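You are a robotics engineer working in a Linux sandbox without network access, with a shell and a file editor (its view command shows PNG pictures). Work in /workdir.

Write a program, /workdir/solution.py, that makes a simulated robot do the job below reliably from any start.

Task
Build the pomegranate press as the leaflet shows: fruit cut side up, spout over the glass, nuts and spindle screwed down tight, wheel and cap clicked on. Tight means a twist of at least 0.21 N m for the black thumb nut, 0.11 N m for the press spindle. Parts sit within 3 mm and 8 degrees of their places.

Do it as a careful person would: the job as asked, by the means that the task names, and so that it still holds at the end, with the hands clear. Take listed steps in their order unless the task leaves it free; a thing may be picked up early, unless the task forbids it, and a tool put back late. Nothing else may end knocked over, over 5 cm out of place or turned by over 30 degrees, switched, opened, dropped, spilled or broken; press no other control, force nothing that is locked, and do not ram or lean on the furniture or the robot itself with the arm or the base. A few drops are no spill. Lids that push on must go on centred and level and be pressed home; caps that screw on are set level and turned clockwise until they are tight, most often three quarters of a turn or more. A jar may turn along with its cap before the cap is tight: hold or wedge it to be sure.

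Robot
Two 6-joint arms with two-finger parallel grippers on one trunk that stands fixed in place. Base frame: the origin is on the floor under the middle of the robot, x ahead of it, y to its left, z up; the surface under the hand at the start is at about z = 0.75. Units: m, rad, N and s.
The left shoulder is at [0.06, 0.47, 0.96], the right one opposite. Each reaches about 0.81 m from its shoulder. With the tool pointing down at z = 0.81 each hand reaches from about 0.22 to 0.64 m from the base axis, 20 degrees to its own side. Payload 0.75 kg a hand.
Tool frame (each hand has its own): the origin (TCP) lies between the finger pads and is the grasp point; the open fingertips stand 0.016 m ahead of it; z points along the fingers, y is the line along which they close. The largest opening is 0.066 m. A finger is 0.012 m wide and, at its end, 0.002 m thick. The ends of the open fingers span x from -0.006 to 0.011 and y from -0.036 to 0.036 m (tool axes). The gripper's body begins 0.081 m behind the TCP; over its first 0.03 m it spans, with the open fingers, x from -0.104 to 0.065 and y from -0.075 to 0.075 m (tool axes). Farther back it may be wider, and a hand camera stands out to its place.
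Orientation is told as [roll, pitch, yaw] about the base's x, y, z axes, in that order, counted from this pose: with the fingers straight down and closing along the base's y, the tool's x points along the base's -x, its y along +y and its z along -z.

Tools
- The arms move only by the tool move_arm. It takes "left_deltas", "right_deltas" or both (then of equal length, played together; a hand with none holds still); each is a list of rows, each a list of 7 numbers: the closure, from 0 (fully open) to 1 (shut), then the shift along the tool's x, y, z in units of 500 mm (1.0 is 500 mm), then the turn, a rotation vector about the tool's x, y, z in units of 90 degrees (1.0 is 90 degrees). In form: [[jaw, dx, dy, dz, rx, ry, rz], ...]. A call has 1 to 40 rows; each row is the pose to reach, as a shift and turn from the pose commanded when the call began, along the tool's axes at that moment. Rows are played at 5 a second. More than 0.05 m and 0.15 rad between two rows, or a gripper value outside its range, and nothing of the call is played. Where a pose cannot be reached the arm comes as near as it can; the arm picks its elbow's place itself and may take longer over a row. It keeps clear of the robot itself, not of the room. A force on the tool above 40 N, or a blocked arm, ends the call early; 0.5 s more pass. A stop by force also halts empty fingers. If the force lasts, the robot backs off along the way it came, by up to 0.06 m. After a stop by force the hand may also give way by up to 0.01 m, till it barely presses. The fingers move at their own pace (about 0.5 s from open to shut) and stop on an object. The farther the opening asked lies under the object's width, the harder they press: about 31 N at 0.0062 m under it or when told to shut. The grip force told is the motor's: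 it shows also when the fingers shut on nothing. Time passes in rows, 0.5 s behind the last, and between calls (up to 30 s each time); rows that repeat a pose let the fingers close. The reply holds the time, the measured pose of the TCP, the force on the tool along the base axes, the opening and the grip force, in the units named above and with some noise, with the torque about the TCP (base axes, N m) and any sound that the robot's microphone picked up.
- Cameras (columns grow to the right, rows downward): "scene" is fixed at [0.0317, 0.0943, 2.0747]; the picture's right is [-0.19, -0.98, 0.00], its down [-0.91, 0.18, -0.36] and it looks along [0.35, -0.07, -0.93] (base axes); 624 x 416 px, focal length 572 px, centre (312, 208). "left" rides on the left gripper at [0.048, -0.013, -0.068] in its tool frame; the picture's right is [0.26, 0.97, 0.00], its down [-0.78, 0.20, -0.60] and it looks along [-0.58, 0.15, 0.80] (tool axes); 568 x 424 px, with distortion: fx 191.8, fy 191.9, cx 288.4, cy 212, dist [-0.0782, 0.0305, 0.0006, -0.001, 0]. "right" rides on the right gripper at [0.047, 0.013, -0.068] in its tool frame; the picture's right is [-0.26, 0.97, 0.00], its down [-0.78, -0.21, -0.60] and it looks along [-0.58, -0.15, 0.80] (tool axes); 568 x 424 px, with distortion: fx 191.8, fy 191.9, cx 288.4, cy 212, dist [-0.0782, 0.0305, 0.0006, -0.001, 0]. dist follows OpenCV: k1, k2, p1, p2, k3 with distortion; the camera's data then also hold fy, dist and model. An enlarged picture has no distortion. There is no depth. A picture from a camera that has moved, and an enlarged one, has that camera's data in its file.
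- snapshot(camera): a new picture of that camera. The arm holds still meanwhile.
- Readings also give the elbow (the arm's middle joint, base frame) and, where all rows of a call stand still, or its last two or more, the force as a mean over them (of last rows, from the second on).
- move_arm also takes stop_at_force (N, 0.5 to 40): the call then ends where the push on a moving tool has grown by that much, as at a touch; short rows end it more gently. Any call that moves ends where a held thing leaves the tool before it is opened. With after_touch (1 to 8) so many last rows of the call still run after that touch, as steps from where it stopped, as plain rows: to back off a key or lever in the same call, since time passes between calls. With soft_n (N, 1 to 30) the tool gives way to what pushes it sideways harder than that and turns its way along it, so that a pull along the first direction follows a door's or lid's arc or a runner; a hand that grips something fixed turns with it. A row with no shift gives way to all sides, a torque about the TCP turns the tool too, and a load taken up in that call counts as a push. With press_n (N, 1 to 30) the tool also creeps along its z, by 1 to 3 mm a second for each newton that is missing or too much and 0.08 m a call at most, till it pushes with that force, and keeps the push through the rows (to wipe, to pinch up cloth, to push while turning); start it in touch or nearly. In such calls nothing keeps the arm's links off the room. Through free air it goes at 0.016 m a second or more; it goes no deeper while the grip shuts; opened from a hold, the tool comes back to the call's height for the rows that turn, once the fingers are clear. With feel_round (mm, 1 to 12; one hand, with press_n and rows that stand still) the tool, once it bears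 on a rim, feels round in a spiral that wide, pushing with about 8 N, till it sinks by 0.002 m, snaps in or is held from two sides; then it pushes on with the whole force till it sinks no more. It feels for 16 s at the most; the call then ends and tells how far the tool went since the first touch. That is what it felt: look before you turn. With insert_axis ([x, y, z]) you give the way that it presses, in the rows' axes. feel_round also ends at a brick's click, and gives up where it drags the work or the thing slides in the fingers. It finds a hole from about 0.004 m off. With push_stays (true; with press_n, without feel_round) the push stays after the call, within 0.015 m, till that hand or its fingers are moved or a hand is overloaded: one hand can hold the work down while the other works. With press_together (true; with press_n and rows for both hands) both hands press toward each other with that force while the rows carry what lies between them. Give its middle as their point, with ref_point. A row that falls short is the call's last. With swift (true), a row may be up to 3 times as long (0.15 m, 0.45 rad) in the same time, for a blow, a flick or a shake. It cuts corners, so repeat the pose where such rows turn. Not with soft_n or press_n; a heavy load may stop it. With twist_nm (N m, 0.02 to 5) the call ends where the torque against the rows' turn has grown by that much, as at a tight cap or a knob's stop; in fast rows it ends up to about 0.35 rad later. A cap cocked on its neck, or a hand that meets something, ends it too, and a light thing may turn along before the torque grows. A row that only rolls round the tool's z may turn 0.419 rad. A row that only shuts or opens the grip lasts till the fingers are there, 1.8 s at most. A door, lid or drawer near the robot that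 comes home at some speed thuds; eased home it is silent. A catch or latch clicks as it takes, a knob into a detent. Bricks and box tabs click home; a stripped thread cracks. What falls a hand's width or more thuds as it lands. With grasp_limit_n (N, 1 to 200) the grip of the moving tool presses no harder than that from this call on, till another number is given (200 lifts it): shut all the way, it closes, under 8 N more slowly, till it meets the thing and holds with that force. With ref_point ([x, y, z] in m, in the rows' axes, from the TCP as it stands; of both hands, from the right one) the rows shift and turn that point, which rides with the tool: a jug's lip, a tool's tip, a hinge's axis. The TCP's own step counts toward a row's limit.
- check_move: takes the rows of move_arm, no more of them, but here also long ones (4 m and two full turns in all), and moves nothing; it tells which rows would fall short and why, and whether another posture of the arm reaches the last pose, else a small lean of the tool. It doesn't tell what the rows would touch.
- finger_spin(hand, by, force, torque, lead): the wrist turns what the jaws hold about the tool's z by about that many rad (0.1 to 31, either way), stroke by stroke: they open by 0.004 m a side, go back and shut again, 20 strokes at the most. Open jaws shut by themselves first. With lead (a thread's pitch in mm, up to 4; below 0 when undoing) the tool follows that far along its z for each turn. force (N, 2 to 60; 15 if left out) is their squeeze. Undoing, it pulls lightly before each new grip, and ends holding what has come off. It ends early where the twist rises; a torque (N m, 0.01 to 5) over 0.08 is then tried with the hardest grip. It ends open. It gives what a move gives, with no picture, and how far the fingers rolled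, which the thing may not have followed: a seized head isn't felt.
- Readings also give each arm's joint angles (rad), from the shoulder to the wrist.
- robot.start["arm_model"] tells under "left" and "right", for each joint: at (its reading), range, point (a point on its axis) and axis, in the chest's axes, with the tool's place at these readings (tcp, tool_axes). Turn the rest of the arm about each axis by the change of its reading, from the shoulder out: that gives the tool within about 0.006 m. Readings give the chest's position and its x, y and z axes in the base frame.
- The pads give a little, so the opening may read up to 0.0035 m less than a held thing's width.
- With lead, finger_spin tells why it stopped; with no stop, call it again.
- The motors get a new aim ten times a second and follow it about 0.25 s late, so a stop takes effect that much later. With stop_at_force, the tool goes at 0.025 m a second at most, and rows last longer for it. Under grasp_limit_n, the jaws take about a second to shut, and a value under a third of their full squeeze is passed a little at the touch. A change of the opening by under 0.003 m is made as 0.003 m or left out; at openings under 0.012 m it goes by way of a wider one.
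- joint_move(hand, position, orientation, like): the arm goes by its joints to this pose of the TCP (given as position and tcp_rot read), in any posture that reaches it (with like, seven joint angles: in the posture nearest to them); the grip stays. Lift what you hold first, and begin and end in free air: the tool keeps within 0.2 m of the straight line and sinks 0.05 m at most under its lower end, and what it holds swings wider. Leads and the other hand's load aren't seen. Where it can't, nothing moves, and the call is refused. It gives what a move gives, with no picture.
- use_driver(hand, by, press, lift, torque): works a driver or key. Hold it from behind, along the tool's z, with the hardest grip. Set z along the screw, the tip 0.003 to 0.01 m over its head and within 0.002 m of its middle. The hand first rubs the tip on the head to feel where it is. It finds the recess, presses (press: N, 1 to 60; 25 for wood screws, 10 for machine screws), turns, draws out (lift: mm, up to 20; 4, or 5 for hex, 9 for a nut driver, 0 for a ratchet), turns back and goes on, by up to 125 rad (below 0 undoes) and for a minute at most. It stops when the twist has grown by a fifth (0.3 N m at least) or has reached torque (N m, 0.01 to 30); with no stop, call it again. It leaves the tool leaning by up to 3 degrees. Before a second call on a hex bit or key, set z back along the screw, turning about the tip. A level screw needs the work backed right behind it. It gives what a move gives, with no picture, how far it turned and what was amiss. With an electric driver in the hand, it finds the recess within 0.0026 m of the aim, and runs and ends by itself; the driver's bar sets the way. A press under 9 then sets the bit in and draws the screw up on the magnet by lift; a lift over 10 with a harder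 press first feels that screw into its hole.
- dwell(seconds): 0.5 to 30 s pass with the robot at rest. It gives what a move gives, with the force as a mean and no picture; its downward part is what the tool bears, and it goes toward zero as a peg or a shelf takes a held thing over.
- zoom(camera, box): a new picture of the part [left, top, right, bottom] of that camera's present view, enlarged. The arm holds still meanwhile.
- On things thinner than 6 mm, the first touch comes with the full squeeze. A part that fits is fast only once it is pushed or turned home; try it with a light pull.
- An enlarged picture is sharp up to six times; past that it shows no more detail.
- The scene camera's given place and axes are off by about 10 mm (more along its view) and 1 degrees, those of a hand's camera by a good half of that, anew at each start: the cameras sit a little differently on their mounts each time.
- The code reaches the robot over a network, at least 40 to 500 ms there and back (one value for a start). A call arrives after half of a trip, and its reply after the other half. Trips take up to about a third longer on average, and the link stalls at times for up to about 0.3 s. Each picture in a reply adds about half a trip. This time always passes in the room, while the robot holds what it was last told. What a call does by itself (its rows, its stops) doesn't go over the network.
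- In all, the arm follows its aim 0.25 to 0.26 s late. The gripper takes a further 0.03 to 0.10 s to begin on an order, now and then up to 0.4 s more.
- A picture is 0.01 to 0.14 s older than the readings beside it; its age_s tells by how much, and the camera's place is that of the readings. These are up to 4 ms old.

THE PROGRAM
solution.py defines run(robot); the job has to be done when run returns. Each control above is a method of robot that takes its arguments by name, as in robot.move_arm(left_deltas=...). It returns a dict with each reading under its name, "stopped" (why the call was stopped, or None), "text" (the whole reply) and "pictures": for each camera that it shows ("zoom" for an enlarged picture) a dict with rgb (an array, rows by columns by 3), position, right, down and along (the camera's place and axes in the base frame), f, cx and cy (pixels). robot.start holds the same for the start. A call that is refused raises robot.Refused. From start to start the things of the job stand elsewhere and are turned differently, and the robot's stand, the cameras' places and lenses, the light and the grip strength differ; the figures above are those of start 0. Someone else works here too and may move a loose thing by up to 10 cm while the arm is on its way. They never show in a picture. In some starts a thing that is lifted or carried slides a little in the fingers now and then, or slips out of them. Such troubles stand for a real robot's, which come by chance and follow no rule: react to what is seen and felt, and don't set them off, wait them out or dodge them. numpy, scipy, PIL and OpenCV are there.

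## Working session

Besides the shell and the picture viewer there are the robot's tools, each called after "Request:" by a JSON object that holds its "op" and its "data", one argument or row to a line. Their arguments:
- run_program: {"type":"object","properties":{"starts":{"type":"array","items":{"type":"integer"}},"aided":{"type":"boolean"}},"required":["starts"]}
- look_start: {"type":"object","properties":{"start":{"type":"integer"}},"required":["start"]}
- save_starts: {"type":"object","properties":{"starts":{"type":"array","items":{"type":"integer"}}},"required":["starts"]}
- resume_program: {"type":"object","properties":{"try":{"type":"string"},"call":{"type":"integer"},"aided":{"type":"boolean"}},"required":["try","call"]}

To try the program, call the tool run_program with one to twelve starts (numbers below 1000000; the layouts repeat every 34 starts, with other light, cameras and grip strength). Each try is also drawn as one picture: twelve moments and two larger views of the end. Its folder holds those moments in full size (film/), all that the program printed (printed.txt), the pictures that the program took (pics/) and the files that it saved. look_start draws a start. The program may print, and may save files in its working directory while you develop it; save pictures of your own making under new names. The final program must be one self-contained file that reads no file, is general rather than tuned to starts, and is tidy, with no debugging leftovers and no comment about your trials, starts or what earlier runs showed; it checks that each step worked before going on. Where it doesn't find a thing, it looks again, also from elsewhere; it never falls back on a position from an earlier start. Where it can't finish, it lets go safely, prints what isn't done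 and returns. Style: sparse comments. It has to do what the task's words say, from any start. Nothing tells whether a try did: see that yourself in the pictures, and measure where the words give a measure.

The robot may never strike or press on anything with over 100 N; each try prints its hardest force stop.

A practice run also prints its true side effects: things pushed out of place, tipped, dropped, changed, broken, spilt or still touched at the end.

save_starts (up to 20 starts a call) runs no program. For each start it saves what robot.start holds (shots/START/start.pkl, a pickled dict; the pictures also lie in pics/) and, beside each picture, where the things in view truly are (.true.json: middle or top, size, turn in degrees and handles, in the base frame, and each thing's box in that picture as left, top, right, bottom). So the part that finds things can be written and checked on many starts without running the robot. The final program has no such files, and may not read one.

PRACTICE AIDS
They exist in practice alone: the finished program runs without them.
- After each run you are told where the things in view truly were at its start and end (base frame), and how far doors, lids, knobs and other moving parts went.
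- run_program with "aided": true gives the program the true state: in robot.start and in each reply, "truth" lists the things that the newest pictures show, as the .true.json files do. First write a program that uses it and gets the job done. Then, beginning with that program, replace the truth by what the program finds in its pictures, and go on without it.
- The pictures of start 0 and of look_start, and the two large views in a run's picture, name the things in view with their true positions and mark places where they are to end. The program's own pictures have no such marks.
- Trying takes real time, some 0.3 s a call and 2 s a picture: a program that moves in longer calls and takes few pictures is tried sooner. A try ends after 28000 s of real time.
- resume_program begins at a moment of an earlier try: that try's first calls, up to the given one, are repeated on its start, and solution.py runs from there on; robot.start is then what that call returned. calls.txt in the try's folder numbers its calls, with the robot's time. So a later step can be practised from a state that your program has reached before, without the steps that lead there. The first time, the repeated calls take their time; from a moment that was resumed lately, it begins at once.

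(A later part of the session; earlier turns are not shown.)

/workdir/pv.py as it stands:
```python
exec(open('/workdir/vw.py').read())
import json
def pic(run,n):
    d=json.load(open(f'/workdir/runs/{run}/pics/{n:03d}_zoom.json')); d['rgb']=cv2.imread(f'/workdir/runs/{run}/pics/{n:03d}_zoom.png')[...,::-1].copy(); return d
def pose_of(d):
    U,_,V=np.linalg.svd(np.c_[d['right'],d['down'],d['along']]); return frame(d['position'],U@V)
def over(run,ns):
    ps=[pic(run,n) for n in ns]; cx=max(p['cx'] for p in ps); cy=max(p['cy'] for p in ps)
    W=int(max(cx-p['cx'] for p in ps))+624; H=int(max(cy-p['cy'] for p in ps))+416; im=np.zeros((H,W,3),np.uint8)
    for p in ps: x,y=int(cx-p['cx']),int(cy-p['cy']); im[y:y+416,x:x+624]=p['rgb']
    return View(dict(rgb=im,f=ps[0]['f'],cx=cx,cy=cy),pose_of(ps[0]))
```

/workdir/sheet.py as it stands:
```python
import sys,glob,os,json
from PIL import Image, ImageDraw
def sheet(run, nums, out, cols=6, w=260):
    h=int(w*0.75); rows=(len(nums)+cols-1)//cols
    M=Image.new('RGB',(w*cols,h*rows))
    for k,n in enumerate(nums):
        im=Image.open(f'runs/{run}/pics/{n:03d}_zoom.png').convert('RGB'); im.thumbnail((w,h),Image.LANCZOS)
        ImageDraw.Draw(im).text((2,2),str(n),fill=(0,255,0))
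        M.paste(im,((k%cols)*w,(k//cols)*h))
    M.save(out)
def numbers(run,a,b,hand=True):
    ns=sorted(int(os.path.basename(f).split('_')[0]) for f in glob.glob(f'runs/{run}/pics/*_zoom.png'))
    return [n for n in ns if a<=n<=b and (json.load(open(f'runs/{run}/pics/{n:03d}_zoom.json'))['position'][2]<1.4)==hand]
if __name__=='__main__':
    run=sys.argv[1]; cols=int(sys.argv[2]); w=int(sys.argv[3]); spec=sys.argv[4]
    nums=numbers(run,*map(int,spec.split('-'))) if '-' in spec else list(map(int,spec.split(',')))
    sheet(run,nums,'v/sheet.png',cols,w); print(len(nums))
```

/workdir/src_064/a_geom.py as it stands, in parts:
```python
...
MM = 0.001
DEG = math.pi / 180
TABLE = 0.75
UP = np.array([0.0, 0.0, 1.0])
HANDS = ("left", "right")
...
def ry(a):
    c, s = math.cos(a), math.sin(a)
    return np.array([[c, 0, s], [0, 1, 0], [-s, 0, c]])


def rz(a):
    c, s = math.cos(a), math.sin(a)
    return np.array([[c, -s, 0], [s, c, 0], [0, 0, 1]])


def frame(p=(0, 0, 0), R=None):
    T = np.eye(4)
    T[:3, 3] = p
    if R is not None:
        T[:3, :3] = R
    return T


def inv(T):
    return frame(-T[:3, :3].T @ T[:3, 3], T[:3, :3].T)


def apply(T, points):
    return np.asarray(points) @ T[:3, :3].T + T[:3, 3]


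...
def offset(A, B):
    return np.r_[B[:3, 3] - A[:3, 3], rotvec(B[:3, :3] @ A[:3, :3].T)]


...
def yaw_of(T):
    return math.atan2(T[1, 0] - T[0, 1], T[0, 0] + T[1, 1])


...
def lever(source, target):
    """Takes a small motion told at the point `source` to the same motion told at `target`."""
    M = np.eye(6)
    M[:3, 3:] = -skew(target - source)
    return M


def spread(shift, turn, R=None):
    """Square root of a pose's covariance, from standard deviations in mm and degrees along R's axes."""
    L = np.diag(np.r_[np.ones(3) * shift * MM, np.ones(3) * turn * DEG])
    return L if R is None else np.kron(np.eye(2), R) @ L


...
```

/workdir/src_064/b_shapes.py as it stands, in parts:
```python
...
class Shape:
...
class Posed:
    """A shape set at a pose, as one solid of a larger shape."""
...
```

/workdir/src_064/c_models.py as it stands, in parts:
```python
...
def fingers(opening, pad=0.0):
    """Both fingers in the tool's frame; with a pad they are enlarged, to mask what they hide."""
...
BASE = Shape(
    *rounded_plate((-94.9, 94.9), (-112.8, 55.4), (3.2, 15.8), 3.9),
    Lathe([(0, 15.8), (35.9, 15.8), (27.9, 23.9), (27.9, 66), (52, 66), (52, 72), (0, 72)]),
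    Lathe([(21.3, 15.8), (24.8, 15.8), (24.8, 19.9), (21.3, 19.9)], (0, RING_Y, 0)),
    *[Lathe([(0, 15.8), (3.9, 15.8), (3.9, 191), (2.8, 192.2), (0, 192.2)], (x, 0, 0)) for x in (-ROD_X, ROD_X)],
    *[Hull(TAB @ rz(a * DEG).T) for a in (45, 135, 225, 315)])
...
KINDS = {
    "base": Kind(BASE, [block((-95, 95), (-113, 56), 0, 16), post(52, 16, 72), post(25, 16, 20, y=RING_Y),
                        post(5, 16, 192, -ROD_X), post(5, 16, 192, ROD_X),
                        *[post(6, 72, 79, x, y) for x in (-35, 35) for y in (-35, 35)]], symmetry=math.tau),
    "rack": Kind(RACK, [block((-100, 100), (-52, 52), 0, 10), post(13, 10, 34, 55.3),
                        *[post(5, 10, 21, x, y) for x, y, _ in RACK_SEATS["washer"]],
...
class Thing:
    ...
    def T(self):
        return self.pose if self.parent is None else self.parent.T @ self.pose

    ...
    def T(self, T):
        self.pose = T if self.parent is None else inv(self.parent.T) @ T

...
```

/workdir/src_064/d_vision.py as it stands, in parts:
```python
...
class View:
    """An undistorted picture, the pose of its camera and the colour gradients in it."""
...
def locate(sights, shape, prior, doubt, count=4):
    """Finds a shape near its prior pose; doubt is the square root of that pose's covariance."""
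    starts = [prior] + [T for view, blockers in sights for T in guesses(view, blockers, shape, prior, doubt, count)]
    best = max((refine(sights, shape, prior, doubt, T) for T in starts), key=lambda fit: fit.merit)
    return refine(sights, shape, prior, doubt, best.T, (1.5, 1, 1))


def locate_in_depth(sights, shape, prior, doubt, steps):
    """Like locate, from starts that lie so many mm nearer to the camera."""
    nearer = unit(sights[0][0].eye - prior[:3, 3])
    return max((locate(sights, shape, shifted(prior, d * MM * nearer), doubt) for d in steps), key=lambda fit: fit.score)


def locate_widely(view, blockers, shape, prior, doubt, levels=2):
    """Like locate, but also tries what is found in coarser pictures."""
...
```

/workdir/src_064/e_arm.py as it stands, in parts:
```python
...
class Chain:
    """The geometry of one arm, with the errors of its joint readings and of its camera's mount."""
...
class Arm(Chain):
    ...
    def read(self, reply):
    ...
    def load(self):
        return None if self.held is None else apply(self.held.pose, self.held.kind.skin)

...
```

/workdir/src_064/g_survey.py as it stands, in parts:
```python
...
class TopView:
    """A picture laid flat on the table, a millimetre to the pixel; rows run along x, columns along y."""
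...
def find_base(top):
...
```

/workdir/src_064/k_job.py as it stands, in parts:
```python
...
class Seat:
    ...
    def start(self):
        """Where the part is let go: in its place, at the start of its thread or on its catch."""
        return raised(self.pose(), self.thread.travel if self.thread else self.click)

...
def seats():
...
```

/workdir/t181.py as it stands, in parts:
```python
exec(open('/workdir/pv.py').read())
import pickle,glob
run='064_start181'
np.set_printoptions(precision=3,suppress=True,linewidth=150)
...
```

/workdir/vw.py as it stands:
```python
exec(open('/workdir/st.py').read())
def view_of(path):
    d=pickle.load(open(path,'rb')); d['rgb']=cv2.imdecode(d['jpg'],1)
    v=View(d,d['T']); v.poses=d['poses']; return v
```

View /workdir/runs/064_start180/film.png

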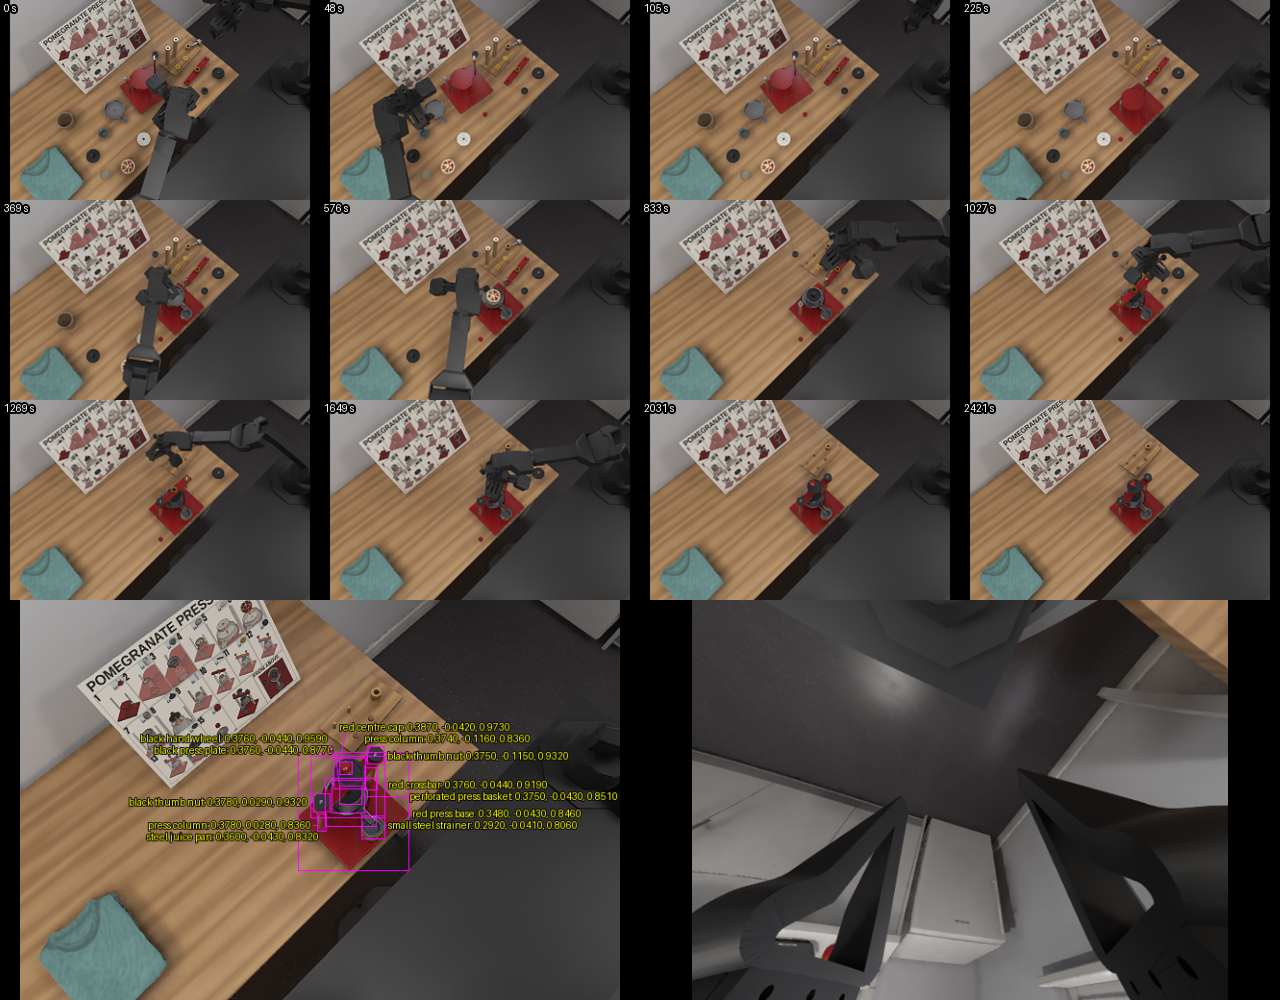

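```bash
cd /workdir; export OMP_NUM_THREADS=1 OPENBLAS_NUM_THREADS=1; sed -n '/^def locate(/,/^def locate_fallen/p' src/d_vision.py; sed -n '/^def nudged/,/^def spread/p' src/a_geom.py; grep -h -o "| [a-z][^|]*" runs/0[56]*/log.txt 2>/dev/null | sed 's/[-0-9.]\+/N/g' | cut -c1-90 | sort | uniq -c | sort -rn | head -30; python sheet.py 064_start180 6 300 1099-1215
```

```text
def locate(sights, shape, prior, doubt, count=4):
    """Finds a shape near its prior pose; doubt is the square root of that pose's covariance."""
    starts = [prior] + [T for view, blockers in sights for T in guesses(view, blockers, shape, prior, doubt, count)]
    best = max((refine(sights, shape, prior, doubt, T) for T in starts), key=lambda fit: fit.merit)
    return refine(sights, shape, prior, doubt, best.T, (1.5, 1, 1))


def locate_in_depth(sights, shape, prior, doubt, steps):
    """Like locate, from starts that lie so many mm nearer to the camera."""
    nearer = unit(sights[0][0].eye - prior[:3, 3])
    return max((locate(sights, shape, shifted(prior, d * MM * nearer), doubt) for d in steps), key=lambda fit: fit.score)


def locate_widely(view, blockers, shape, prior, doubt, levels=2):
    """Like locate, but also tries what is found in coarser pictures."""
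    fits = [locate([(view, blockers)], shape, prior, doubt, 8)]
    if levels:
        rough = locate_widely(view.halved(), blockers, shape, prior, doubt, levels - 1).T
        starts = [rough] + guesses(view, blockers, shape, rough, doubt / 4, 4)
        fits += [refine([(view, blockers)], shape, prior, doubt, T) for T in starts]
    return max(fits, key=lambda fit: fit.merit)


def lying(point, yaw, slope, kind):
    """The pose of a long thing whose grip is at the point, its top end toward yaw and raised by the slope."""
    return frame(point, rz(yaw) @ ry(math.pi / 2 - slope)) @ frame((0, 0, -kind.at))


def locate_fallen(view, blockers, kind, point, yaws):
def nudged(T, d):
    """T shifted by d[:3] and turned about its own origin by d[3:], both in outer axes."""
    return frame(T[:3, 3] + d[:3], rot(d[3:]) @ T[:3, :3])


def offset(A, B):
    return np.r_[B[:3, 3] - A[:3, 3], rotvec(B[:3, :3] @ A[:3, :3].T)]


def norm(v):
    return np.linalg.norm(v, axis=-1)


def unit(v):
    return v / np.maximum(norm(v), 1e-12)[..., None]


def wrap(a):
    return (a + math.pi) % math.tau - math.pi


def yaw_of(T):
    return math.atan2(T[1, 0] - T[0, 1], T[0, 0] + T[1, 1])


def tilt_of(T):
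    return math.acos(min(1.0, max(-1.0, T[2, 2])))


def bearing(T):
    """The direction in which a lying thing's top end points."""
    return math.atan2(T[1, 2], T[0, 2])


def lies(T):
    return tilt_of(T) > 25 * DEG


def level(T, height=TABLE):
    return frame((*T[:2, 3], height), rz(yaw_of(T)))


def heading(a):
    return np.array([math.cos(a), math.sin(a), 0.0])


def skew(v):
    return np.array([[0, -v[2], v[1]], [v[2], 0, -v[0]], [-v[1], v[0], 0]])


def lever(source, target):
    """Takes a small motion told at the point `source` to the same motion told at `target`."""
    M = np.eye(6)
    M[:3, 3:] = -skew(target - source)
    return M


def spread(shift, turn, R=None):
    264 | st N,N
    242 | pa N,N yN 
    219 | gl N,N 
    206 | ha N,N 
    183 | di N,N 
    170 | pl N,N 
    111 | cr N,N 
    107 | stopped in row N (right hand): it sank and bears again, or is held from two sides; the c
     32 | stopped in row N (left hand): it sank and bears again, or is held from two sides; the co
     12 | stops so far: N, the hardest at N N
     12 | stopped in row N (left hand): the torque grew by the amount asked; the commanded pose is
     12 | stopped in row N (left hand): t
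      6 | stopped in row N (right hand): the torque grew by the amount asked; the commanded pose i
      4 | stopped in row N (right hand): 
      2 | stops so far: N, the hardest at N N 
      2 | stopped in row N (right hand):
      1 | stopped in row N (right hand): the force on the tool passed its limit at N N (the readin
      1 | stopped in row N (right hand): it sank and bears again, o
      1 | stopped in row N (left hand): the held thing left the tool; the commanded pose is now th
      1 | stopped in row N (left hand): the force on the tool passed its limit at N N (the reading
21
```

View /workdir/v/sheet.png

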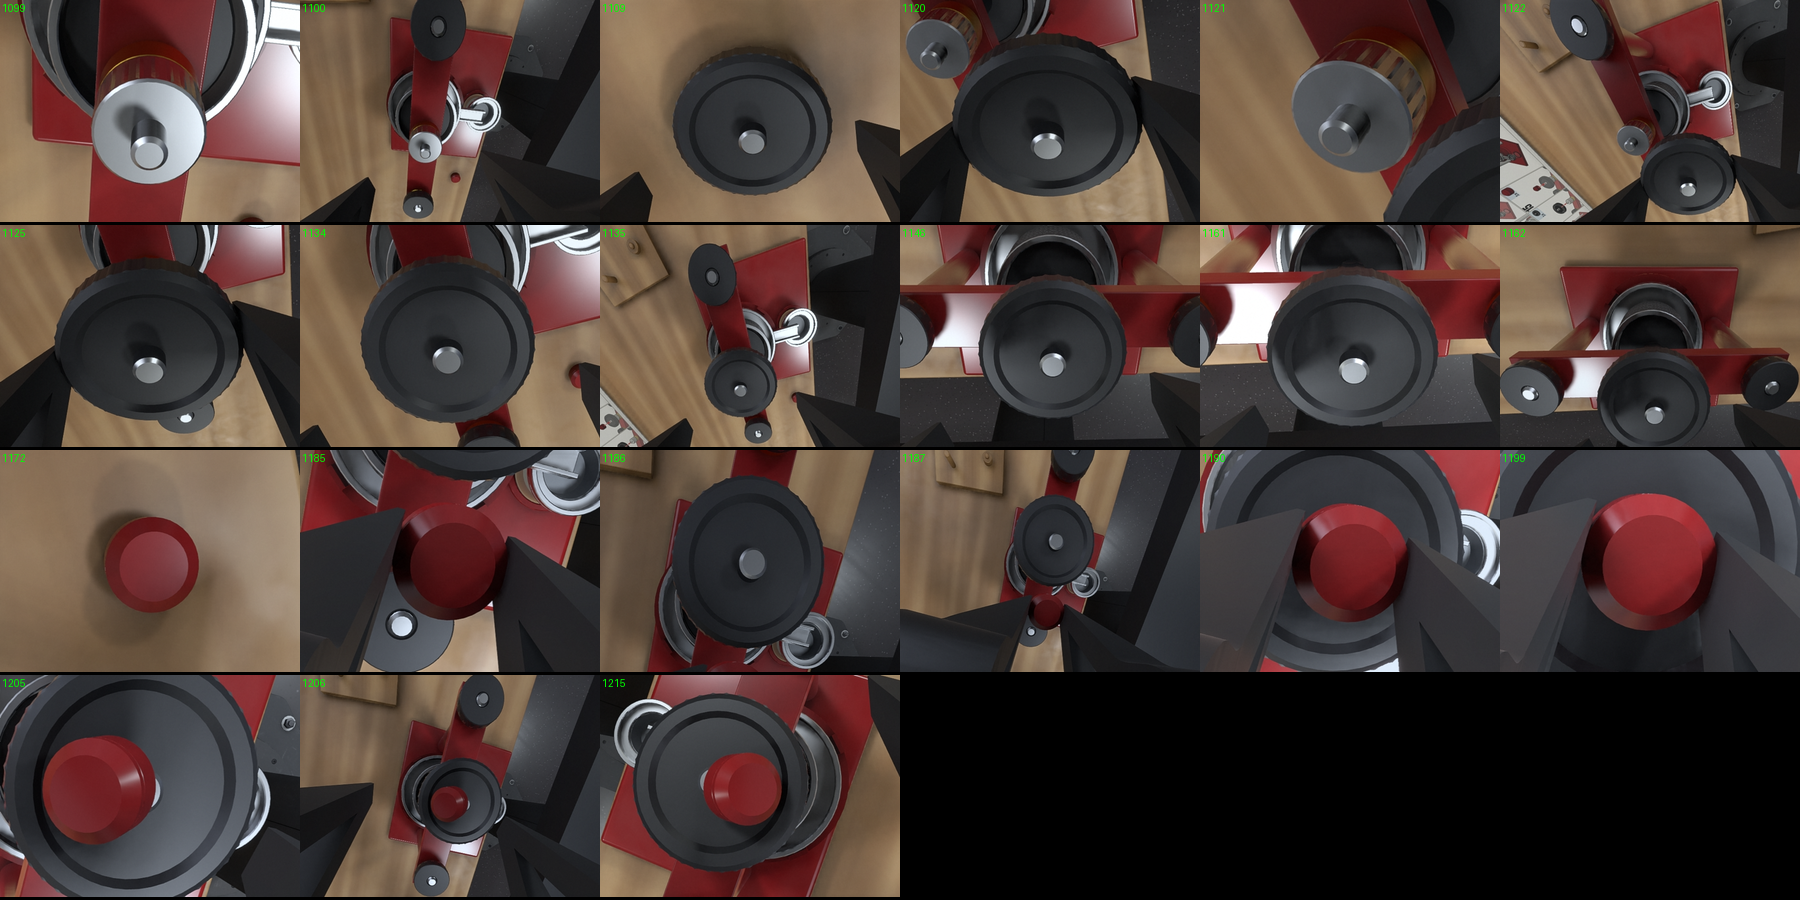

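```bash
cd /workdir; export OMP_NUM_THREADS=1 OPENBLAS_NUM_THREADS=1; sed -n '/^class Kind/,$p' src/c_models.py; sed -n '/^def locate_tumbled/,/^def [a-k,m-z]/p' src/d_vision.py; cat runs/064_start179/printed.txt; python sheet.py 064_start179 7 260 1395-1600
```

```text
class Kind:
    """What a thing looks like, the room it takes and where it is gripped; lengths in mm.

    It is gripped `width` wide at the height `at`, on its axis or, by a wall, `aside` from it.
    `symmetry` is the turn after which it looks the same, 0 for a round thing; `marks` show how it is turned.
    """

    def __init__(self, shape, room, width=0, at=0, aside=0, spare=9, force=200, symmetry=0, marks=()):
        self.shape, self.room, self.force, self.symmetry = shape, np.array(room), force, symmetry
        self.marks = np.reshape(marks, (-1, 3)) * MM
        self.width, self.at, self.aside = width * MM, at * MM, aside * MM
        self.open, self.ajar = min(width + 2 * spare, 66) * MM, min(width + (5 if width > 50 else 9), 66) * MM
        self.top, self.bulge = self.room[:, 7].max(), self.room[self.room[:, 4].argmax(), 6:].mean()
        self.radius = (norm(np.abs(self.room[:, :2]) + self.room[:, 2:4]) + self.room[:, 4]).max()
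        ring = np.array([heading(a) for a in np.arange(12) * math.tau / 12])[:, :2]
        self.skins = []
        for x, y, hx, hy, r, _, low, high in self.room:
            plan = [(u, v) for u in np.linspace(-hx, hx, 2 + int(hx * 150)) for v in np.linspace(-hy, hy, 2 + int(hy * 150))]
            levels = np.linspace(low, high, 2 + int((high - low) * 60))
            self.skins.append(np.array([(x + u, y + v, z) for z in levels for u, v in (ring * r if r else plan)]))
        self.skin, self.flip = np.vstack(self.skins), frame((0, 0, self.top), rx(math.pi))

    def upturned(self, at, *circles):
        """The same thing standing on its head, gripped at this height and showing these circles as well."""
        shape = Shape(Posed(self.shape, self.flip), *[circle(*sizes) for sizes in circles], clear=self.shape.clear)
        return Kind(shape, np.c_[self.room[:, :6], self.top - self.room[:, :5:-1]], self.width / MM, at, force=self.force)


def circle(radius, z, x=0.0):
    return Lathe([(0, z), (radius, z), (radius, z + 0.01), (0, z + 0.01)], (x, 0, 0), faint=(1,))


def turned(profile, clear=False, **options):
    return Shape(Lathe(profile, **options), clear=clear)


KINDS = {
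    "base": Kind(BASE, [block((-95, 95), (-113, 56), 0, 16), post(52, 16, 72), post(25, 16, 20, y=RING_Y),
                        post(5, 16, 192, -ROD_X), post(5, 16, 192, ROD_X),
                        *[post(6, 72, 79, x, y) for x in (-35, 35) for y in (-35, 35)]], symmetry=math.tau),
    "rack": Kind(RACK, [block((-100, 100), (-52, 52), 0, 10), post(13, 10, 34, 55.3),
                        *[post(5, 10, 21, x, y) for x, y, _ in RACK_SEATS["washer"]],
                        *[post(4, 10, 50, x, y) for x, y, _ in RACK_SEATS["column"]]], symmetry=math.tau),
    "glass": Kind(turned([(0, 0), (20, 0), (19.85, 41.3), (19, 42), (18.2, 41.3), (17, 7.3), (0, 7.3)], clear=True),
                  [post(20, 0, 42)], 40, 31, force=15),
    "strainer": Kind(turned([(0, 0), (14, 0), (16.5, 12), (24.5, 12), (24.5, 15.3), (24.6, 21.4), (24, 22), (22, 22),
                             (21.4, 21.5), (21.4, 17), (16.7, 16), (16.2, 15.3), (15.6, 13.1), (13.1, 0.5), (0, 0.5)],
                            faint=(1, 2, 9), rough=(1,)),
                     [post(16.5, 0, 12), post(24.6, 12, 22)], 49, 18, force=20),
    "pan": Kind(Shape(Lathe([(0, 0), (45.5, 0), (46, 2.5), (46, 19.4), (45.5, 20), (43.6, 20), (43.1, 19.4), (43.1, 4),
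                             (4.1, 4), (4.1, 8.6), (2.4, 10.1), (0, 10.1)], faint=(1, 7)),
                      box((-7.85, -5.6), (-80, -45.5), (4.7, 12)), box((5.6, 7.85), (-80, -45.5), (4.7, 12)),
                      box((-7.85, 7.85), (-80, -45.5), (3.1, 4.7))),
                [post(46, 0, 4), post(46, 0, 20, wall=3), post(4, 4, 10), block((-8, 8), (-80, -46), 3, 12)],
                3, 12, aside=44.5, spare=7, symmetry=math.tau, marks=[(0, -60, 12), (0, -80, 8)]),
    "disc": Kind(turned([(5, 0), (29, 0.5), (29, 8.5), (28.5, 9), (5.5, 9), (5, 8.5)]), [post(29, 0, 9)], 58, 7.5),
    "fruit": Kind(turned([(0, 0), (14, 0), (21, 4.2), (25.8, 10.7), (28, 18), (28.25, 27), (0, 27)], faint=(1, 2, 3, 4)),
                  [post(22, 0, 8), post(28, 8, 27)], 56, 22, force=6),
    "basket": Kind(turned([(30.5, 0.3), (34, 0.4), (34, 49.4), (33.45, 50), (31, 50), (30.5, 49.4)]),
                   [post(34, 0, 50, wall=3.5)], 3.5, 44, aside=32.25, spare=7),
    "plate": Kind(turned([(0, 0), (29, 0.2), (29, 4.9), (28.1, 6), (9, 6), (9, 29.1), (8, 30), (0, 30)]),
                  [post(29, 0, 6), post(9, 6, 30)], 18, 20),
    "column": Kind(turned([(4.4, 0), (9.6, 0.5), (9.6, 139.3), (9, 140), (5.15, 140), (4.4, 139.2)], faint=(0,)),
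                   [post(9.5, 0, 140)], 19, 120),
    "crossbar": Kind(Shape(box((-88, 88), (-13.85, 13.85), (0.2, 13.8)),
                           circle(4.6, 13.8, -ROD_X), circle(4.6, 13.8, ROD_X),
                           Lathe([(6.45, 13.8), (13, 13.8), (13, 25.4), (12.4, 26), (7.05, 26), (6.45, 25.4)], faint=(0,))),
                     [block((-88, 88), (-14, 14), 0, 14), post(13, 14, 26)], 26, 21.5, symmetry=math.pi,
                     marks=[(-ROD_X - 8, 0, 14), (ROD_X + 8, 0, 14)]),
    "washer": Kind(turned([(4.55, 0), (12, 0.45), (12, 3.4), (11.5, 4), (5.1, 4), (4.55, 3.4)], faint=(0,)),
                   [post(12, 0, 4)], 24, 4.5, spare=6),
    "nut": Kind(turned([(4.3, 0), (9, 0), (9, 5.3), (16, 5.3), (16, 15.4), (15.4, 16), (4.9, 16), (4.3, 15.4)], faint=(0, 2)),
                [post(9, 0, 5), post(16.3, 5, 16)], 32, 11),
    "spindle": Kind(turned([(0, 0), (3.8, 0), (5.4, 3), (5.4, 38), (12.3, 38), (13, 38.7), (13, 53.3), (12.3, 54),
                            (3.95, 54), (3.95, 63.8), (2.8, 65), (0, 65)], faint=(2, 3, 4, 8)),
                    [post(6, 0, 38), post(13, 38, 54), post(4, 54, 65)], 26, 46),
    "wheel": Kind(turned([(0, 0), (9, 0), (9, 5), (29.35, 5), (29.35, 12.9), (27.3, 15), (23.2, 15), (21.2, 13), (5, 13), (5, 18.8),
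                          (4, 20), (0, 20)], faint=(1, 2)),
                  [post(9, 0, 5), post(29.4, 5, 15), post(5, 15, 20)], 58, 10.5),
    "cap": Kind(turned([(0, 0), (10.4, 0.3), (10.45, 11.9), (7.4, 15), (0, 15)]), [post(10.6, 0, 15)], 21, 8),
}
UNDERSIDES = {"strainer": [7.5], "fruit": [7.5], "nut": [7.5], "cap": [9, (5.5, 15)]}
KINDS.update({"upturned " + name: KINDS[name].upturned(*sizes) for name, sizes in UNDERSIDES.items()})
RODS, ROLLERS, REVERSIBLE = ("spindle", "column"), ("glass", "basket", "nut", "cap"), ("basket", "column")
LOADED_RACK = Shape(*RACK.solids, *[Lathe(KINDS[name].shape.solids[0].profile / MM, at, faint=(0,))
                                    for name, seats in RACK_SEATS.items() for at in seats])


class Thing:
    """A thing whose pose is kept in the room's frame or in that of its parent: another thing or an arm."""

    def __init__(self, name, T=None):
        self.name, self.kind, self.pose = name.split()[-1], KINDS[name], T
        self.parent = self.seat = self.lost_at = None
        self.mirages, self.dropped = [], False

    @property
    def T(self):
        return self.pose if self.parent is None else self.parent.T @ self.pose

    @T.setter
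    def T(self, T):
        self.pose = T if self.parent is None else inv(self.parent.T) @ T

    @property
    def middle(self):
        return apply(self.T, (0, 0, self.kind.top / 2))

    @property
    def holder(self):
        return None if self.parent is None or isinstance(self.parent, Thing) else self.parent

    @property
    def guises(self):
        """The kinds as which it may stand on the table: a thing that has fallen may have landed on its head."""
        return [name for name in KINDS if name == self.name or self.dropped and name == "upturned " + self.name]

    @property
    def tumbled(self):
        """Whether a fall has left it at an odd slant, rather than standing, or lying on the table."""
        rolled = self.name in ROLLERS and abs(self.T[2, 2]) < 0.35 and self.middle[2] < TABLE + self.kind.radius + 0.01
        return self.dropped and self.parent is None and tilt_of(self.T) > 6 * DEG and not (rolled or self.name in RODS)

    def mount(self, parent, pose=None):
        T = self.T
        self.parent, self.pose = parent, pose
        if pose is None:
            self.T = T

    def askew(self):
        """By how much a thing that is not round is turned on its parent."""
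        return math.remainder(yaw_of(self.pose), self.kind.symmetry) if self.kind.symmetry else 0.0

    def lose(self, why="is not where it was"):
        """Forgets the pose; a place where the thing only seemed to lie is not believed again."""
        self.lost_at = self.middle
        self.mirages = self.mirages + [self.middle] if self.parent is None else []
        self.pose, self.parent, self.kind = None, None, KINDS[self.name]
        raise Trouble(f"the {self.name} {why}")

    def obstacles(self, T=None):
        """The thing's obstacle rows in the room, each followed by the cosine and sine of its turn."""
        T, rows = self.T if T is None else T, []
        for x, y, hx, hy, r, wall, low, high in self.kind.room:
            ends, yaw = apply(T, [(x, y, low), (x, y, high)]), yaw_of(T)
            if tilt_of(T) > 8 * DEG:
                run = ends[1] - ends[0]
                girth = r + math.hypot(hx, hy)
                slope = girth * math.sin(tilt_of(T))
                hx, hy, r, wall, yaw = norm(run[:2]) / 2 + girth * abs(T[2, 2]), girth, 0, 0, math.atan2(run[1], run[0])
                ends[:, 2] = ends[:, 2].min() - slope, ends[:, 2].max() + slope
            rows.append([*ends.mean(0)[:2], hx, hy, r, wall, *ends[:, 2], math.cos(yaw), math.sin(yaw)])
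        return np.array(rows)
def locate_tumbled(sights, kind, point):
    """Poses at any slant near a point that all three sights bear out, those with the most outline found first."""
    def near(sight, T, shift, turn):
        doubt = spread(shift, [turn, turn, turn * bool(kind.symmetry)], T[:3, :3])
        return locate([sight], kind.shape, T, lever(apply(T, kind.top / 2 * UP), T[:3, 3]) @ doubt, 2)

    attitudes, found = [rz(2.4 * k) @ ry(math.acos(1 - k / 25)) for k in range(51)], []
    for sight in sights:
        fits = [near(sight, frame(point, R) @ frame(-kind.top / 2 * UP), 18, 10) for R in attitudes]
        for fit in sorted(fits, key=lambda fit: -fit.score ** 2 * fit.count)[:8]:
            checks = [fit]
            for other, play in zip(sights * 2, (8, 8, 4, 2, 2, 2)):
                checks.append(near(other, checks[-1].T, play, play))
            if all(check.score > 0.4 for check in checks[-3:]):
                found.append((sum(check.score ** 2 * check.count for check in checks[-3:]), checks[-1].T))
    return [T for _, T in sorted(found, key=lambda item: -item[0])]


def match_metal(sights, kind, centre, sigma, rounds=9):
Setback with the basket: the basket is not where it was
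Setback with the cap: the cap does not sit right
Setback with the cap: the cap does not sit right
Not done: cap
30
```

View /workdir/v/sheet.png

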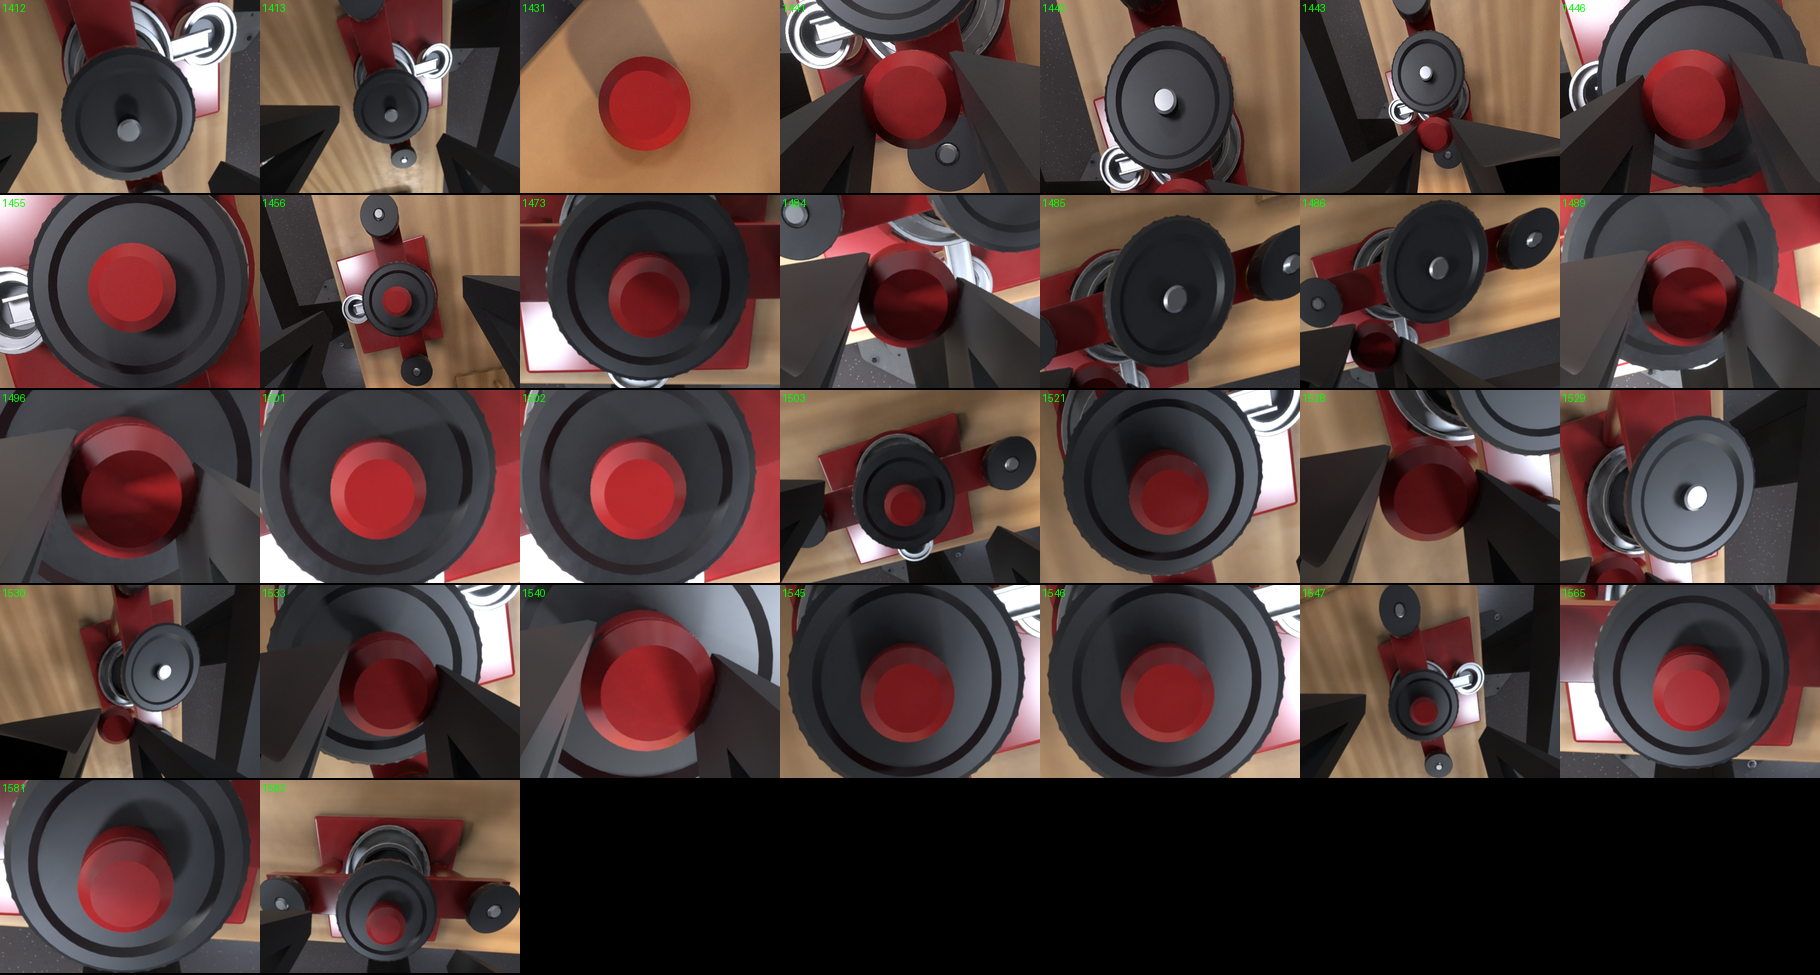

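```bash
cd /workdir; export OMP_NUM_THREADS=1 OPENBLAS_NUM_THREADS=1; cat > t179.py <<'E'
exec(open('/workdir/pv.py').read())
import pickle,glob,sys
np.set_printoptions(precision=1,suppress=True,linewidth=150)
st=pickle.load(open(glob.glob('shots/*/start.pkl')[0],'rb'))
ch={s:Chain(s,st) for s in HANDS}
def mmdeg(d): return np.round(np.array(d)/np.repeat([MM,DEG],3),1)
S=seats()
def asm(skip): return Shape(*BASE.solids,*[Posed(KINDS[s.name].shape,frame(s.at)) for s in S if s.name not in skip])
def V(run,n):
    d=pic(run,n); return View(d,pose_of(d))
def bl(v,w): return [(fingers(w,3),v.T0@inv(c.nominal_mount)) for c in ch.values()]
def go(run,B,pairs):
  for a,b,name,z,w in pairs:
    va,vb=V(run,a),V(run,b); va.T0=vb.T0=pose_of(pic(run,a))
    k=bl(va,w); sh=asm({name,'cap'})
    sights=[(vb,k),(va,k)]
    f=locate_widely(vb,k,sh,B,lever(vb.eye,B[:3,3])@spread([10,10,10],[3,3,3]))
    for it in range(2): f=locate_in_depth(sights,sh,f.T,lever(f.T[:3,3]+0.1*UP,f.T[:3,3])@spread([3,3,3],[1,1,1]),(-6,0,6))
    out=f'{a} press {f.score:.2f} n {f.count} {mmdeg(offset(B,f.T))}'
    for nm,zz in (('wheel',198),('cap',z)):
        if nm=='cap' and name=='wheel': continue
        P=f.T@frame((0,0,zz*MM)); piv=apply(P,(0,0,KINDS[nm].at))
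        kk=k+([(KINDS['cap'].shape,f.T@frame((0,0,z*MM)))] if nm=='wheel' and name=='cap' else [])
        g=locate([(va,kk)],KINDS[nm].shape,P,lever(piv,P[:3,3])@spread([2,2,2],[1.5,1.5,0.01]))
        out+=f' | {nm} {g.score:.2f} {mmdeg(offset(frame((0,0,zz*MM)),inv(f.T)@g.T))}'
    print(out,flush=True)
if sys.argv[1]=='a':
  import sheet
  run='064_start179'; ns=sheet.numbers(run,1413,1431,False)[-4:]; f=find_base(TopView(over(run,ns))); print(f.T[:3,3]*1e3,yaw_of(f.T)/DEG)
  B=frame((0.387,0.042,TABLE),rz(yaw_of(f.T)))
  go(run,B,[(1412,1413,'wheel',0,.066),(1455,1456,'cap',213.8,.066),(1502,1503,'cap',213.8,.066),(1546,1547,'cap',213.8,.066),(1581,1582,'cap',212.4,.066)])
else:
  run='064_start181'; c=ch['left']; K=KINDS['pan']
  B=frame((0.392,-0.016,TABLE),rz(-87*DEG))
  d=pic(run,394); v=View(d,pose_of(d)); Tt=pose_of(d)@inv(c.nominal_mount); k=[(fingers(0.003,1.5),Tt)]
  P=B@frame((0,0,0.085))
  f=locate_widely(v,k,K.shape,P,spread([8,8,8],[4,4,4])); print(394,f.score,f.count,mmdeg(offset(P,f.T)))
  pose=inv(Tt)@f.T
  for n in (388,394):
    d=pic(run,n); v=View(d,pose_of(d)); Tt=pose_of(d)@inv(c.nominal_mount); k=[(fingers(0.003,1.5),Tt)]
    piv=Tt@frame((0,0,0.01))
    for a in (-22,-11,0,11,22):
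      P=piv@frame(R=ry(a*DEG))@inv(piv)@Tt@pose
      db=lever(piv[:3,3],P[:3,3])@spread([1.5,.5,1.5],[3,3,2.5],piv[:3,:3])
      f=locate([(v,k)],K.shape,P,db); print(n,a,f'{f.score:.2f} {f.count}',mmdeg(offset(pose,inv(Tt)@f.T)),flush=True)
  run='064_start180'; B=frame((0.376,-0.044,TABLE),rz(-92*DEG))
  go(run,B,[(1161,1162,'wheel',0,.066),(1186,1187,'wheel',0,.021),(1205,1206,'cap',213.8,.066)])
E
(python t179.py a > t0.txt 2>&1 &  python t179.py b > t1.txt 2>&1; wait); cat t0.txt t1.txt
```

```text
Traceback (most recent call last):
  File "/workdir/t179.py", line 29, in <module>
    run='064_start179'; ns=sheet.numbers(run,1413,1431,False)[-4:]; f=find_base(TopView(over(run,ns))); print(f.T[:3,3]*1e3,yaw_of(f.T)/DEG)
                                                                                                              ^^^
AttributeError: 'NoneType' object has no attribute 'T'
394 0.6552743254621931 365 [ 4.2 -4.7 -1.2 -1.1 -1.9  0.8]
388 -22 0.26 385 [ -4.5   0.4  -2.    1.1 -22.5   0.8]
388 -11 0.51 398 [-0.5 -0.  -2.1 -0.3 -3.7  0.9]
388 0 0.65 391 [-0.8 -0.2 -0.9 -0.2 -1.8  1.1]
388 11 0.53 372 [-0.9 -0.2 -0.7 -0.9 -0.9  2.6]
388 22 0.19 411 [ 3.1  0.2  1.1 -0.9 23.7  1.3]
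394 -22 0.26 373 [ -3.2   0.8  -1.3   0.  -22.5  -0.3]
394 -11 0.45 379 [ 0.4  0.6 -0.9 -0.9 -3.2 -2.5]
394 0 0.66 363 [-0.  0.  0. -0.  0. -0.]
394 11 0.40 360 [-0.3 -0.3  1.5  1.   4.2  0.8]
394 22 0.20 399 [ 3.6 -0.2  1.2  0.4 21.4  0.3]
1161 press 0.38 n 2071 [-6.1 -9.3 -2.4 -2.  -0.5  0.4] | wheel 0.76 [-0.2 -0.2  0.7 -0.  -0.1  0. ]
1186 press 0.32 n 2158 [-5.2  1.1 -1.1  0.6  1.3  2.5] | wheel 0.72 [-0.1 -0.7  0.2  0.1 -0.3 -0. ]
1205 press 0.59 n 1387 [-6.5  0.6 -0.6  0.4  0.9  3.1] | wheel 0.84 [-0.   0.   0.   0.1  0.1  0. ] | cap 0.10 [-3.9 -3.6  6.  -1.9  0.5 -0. ]
```

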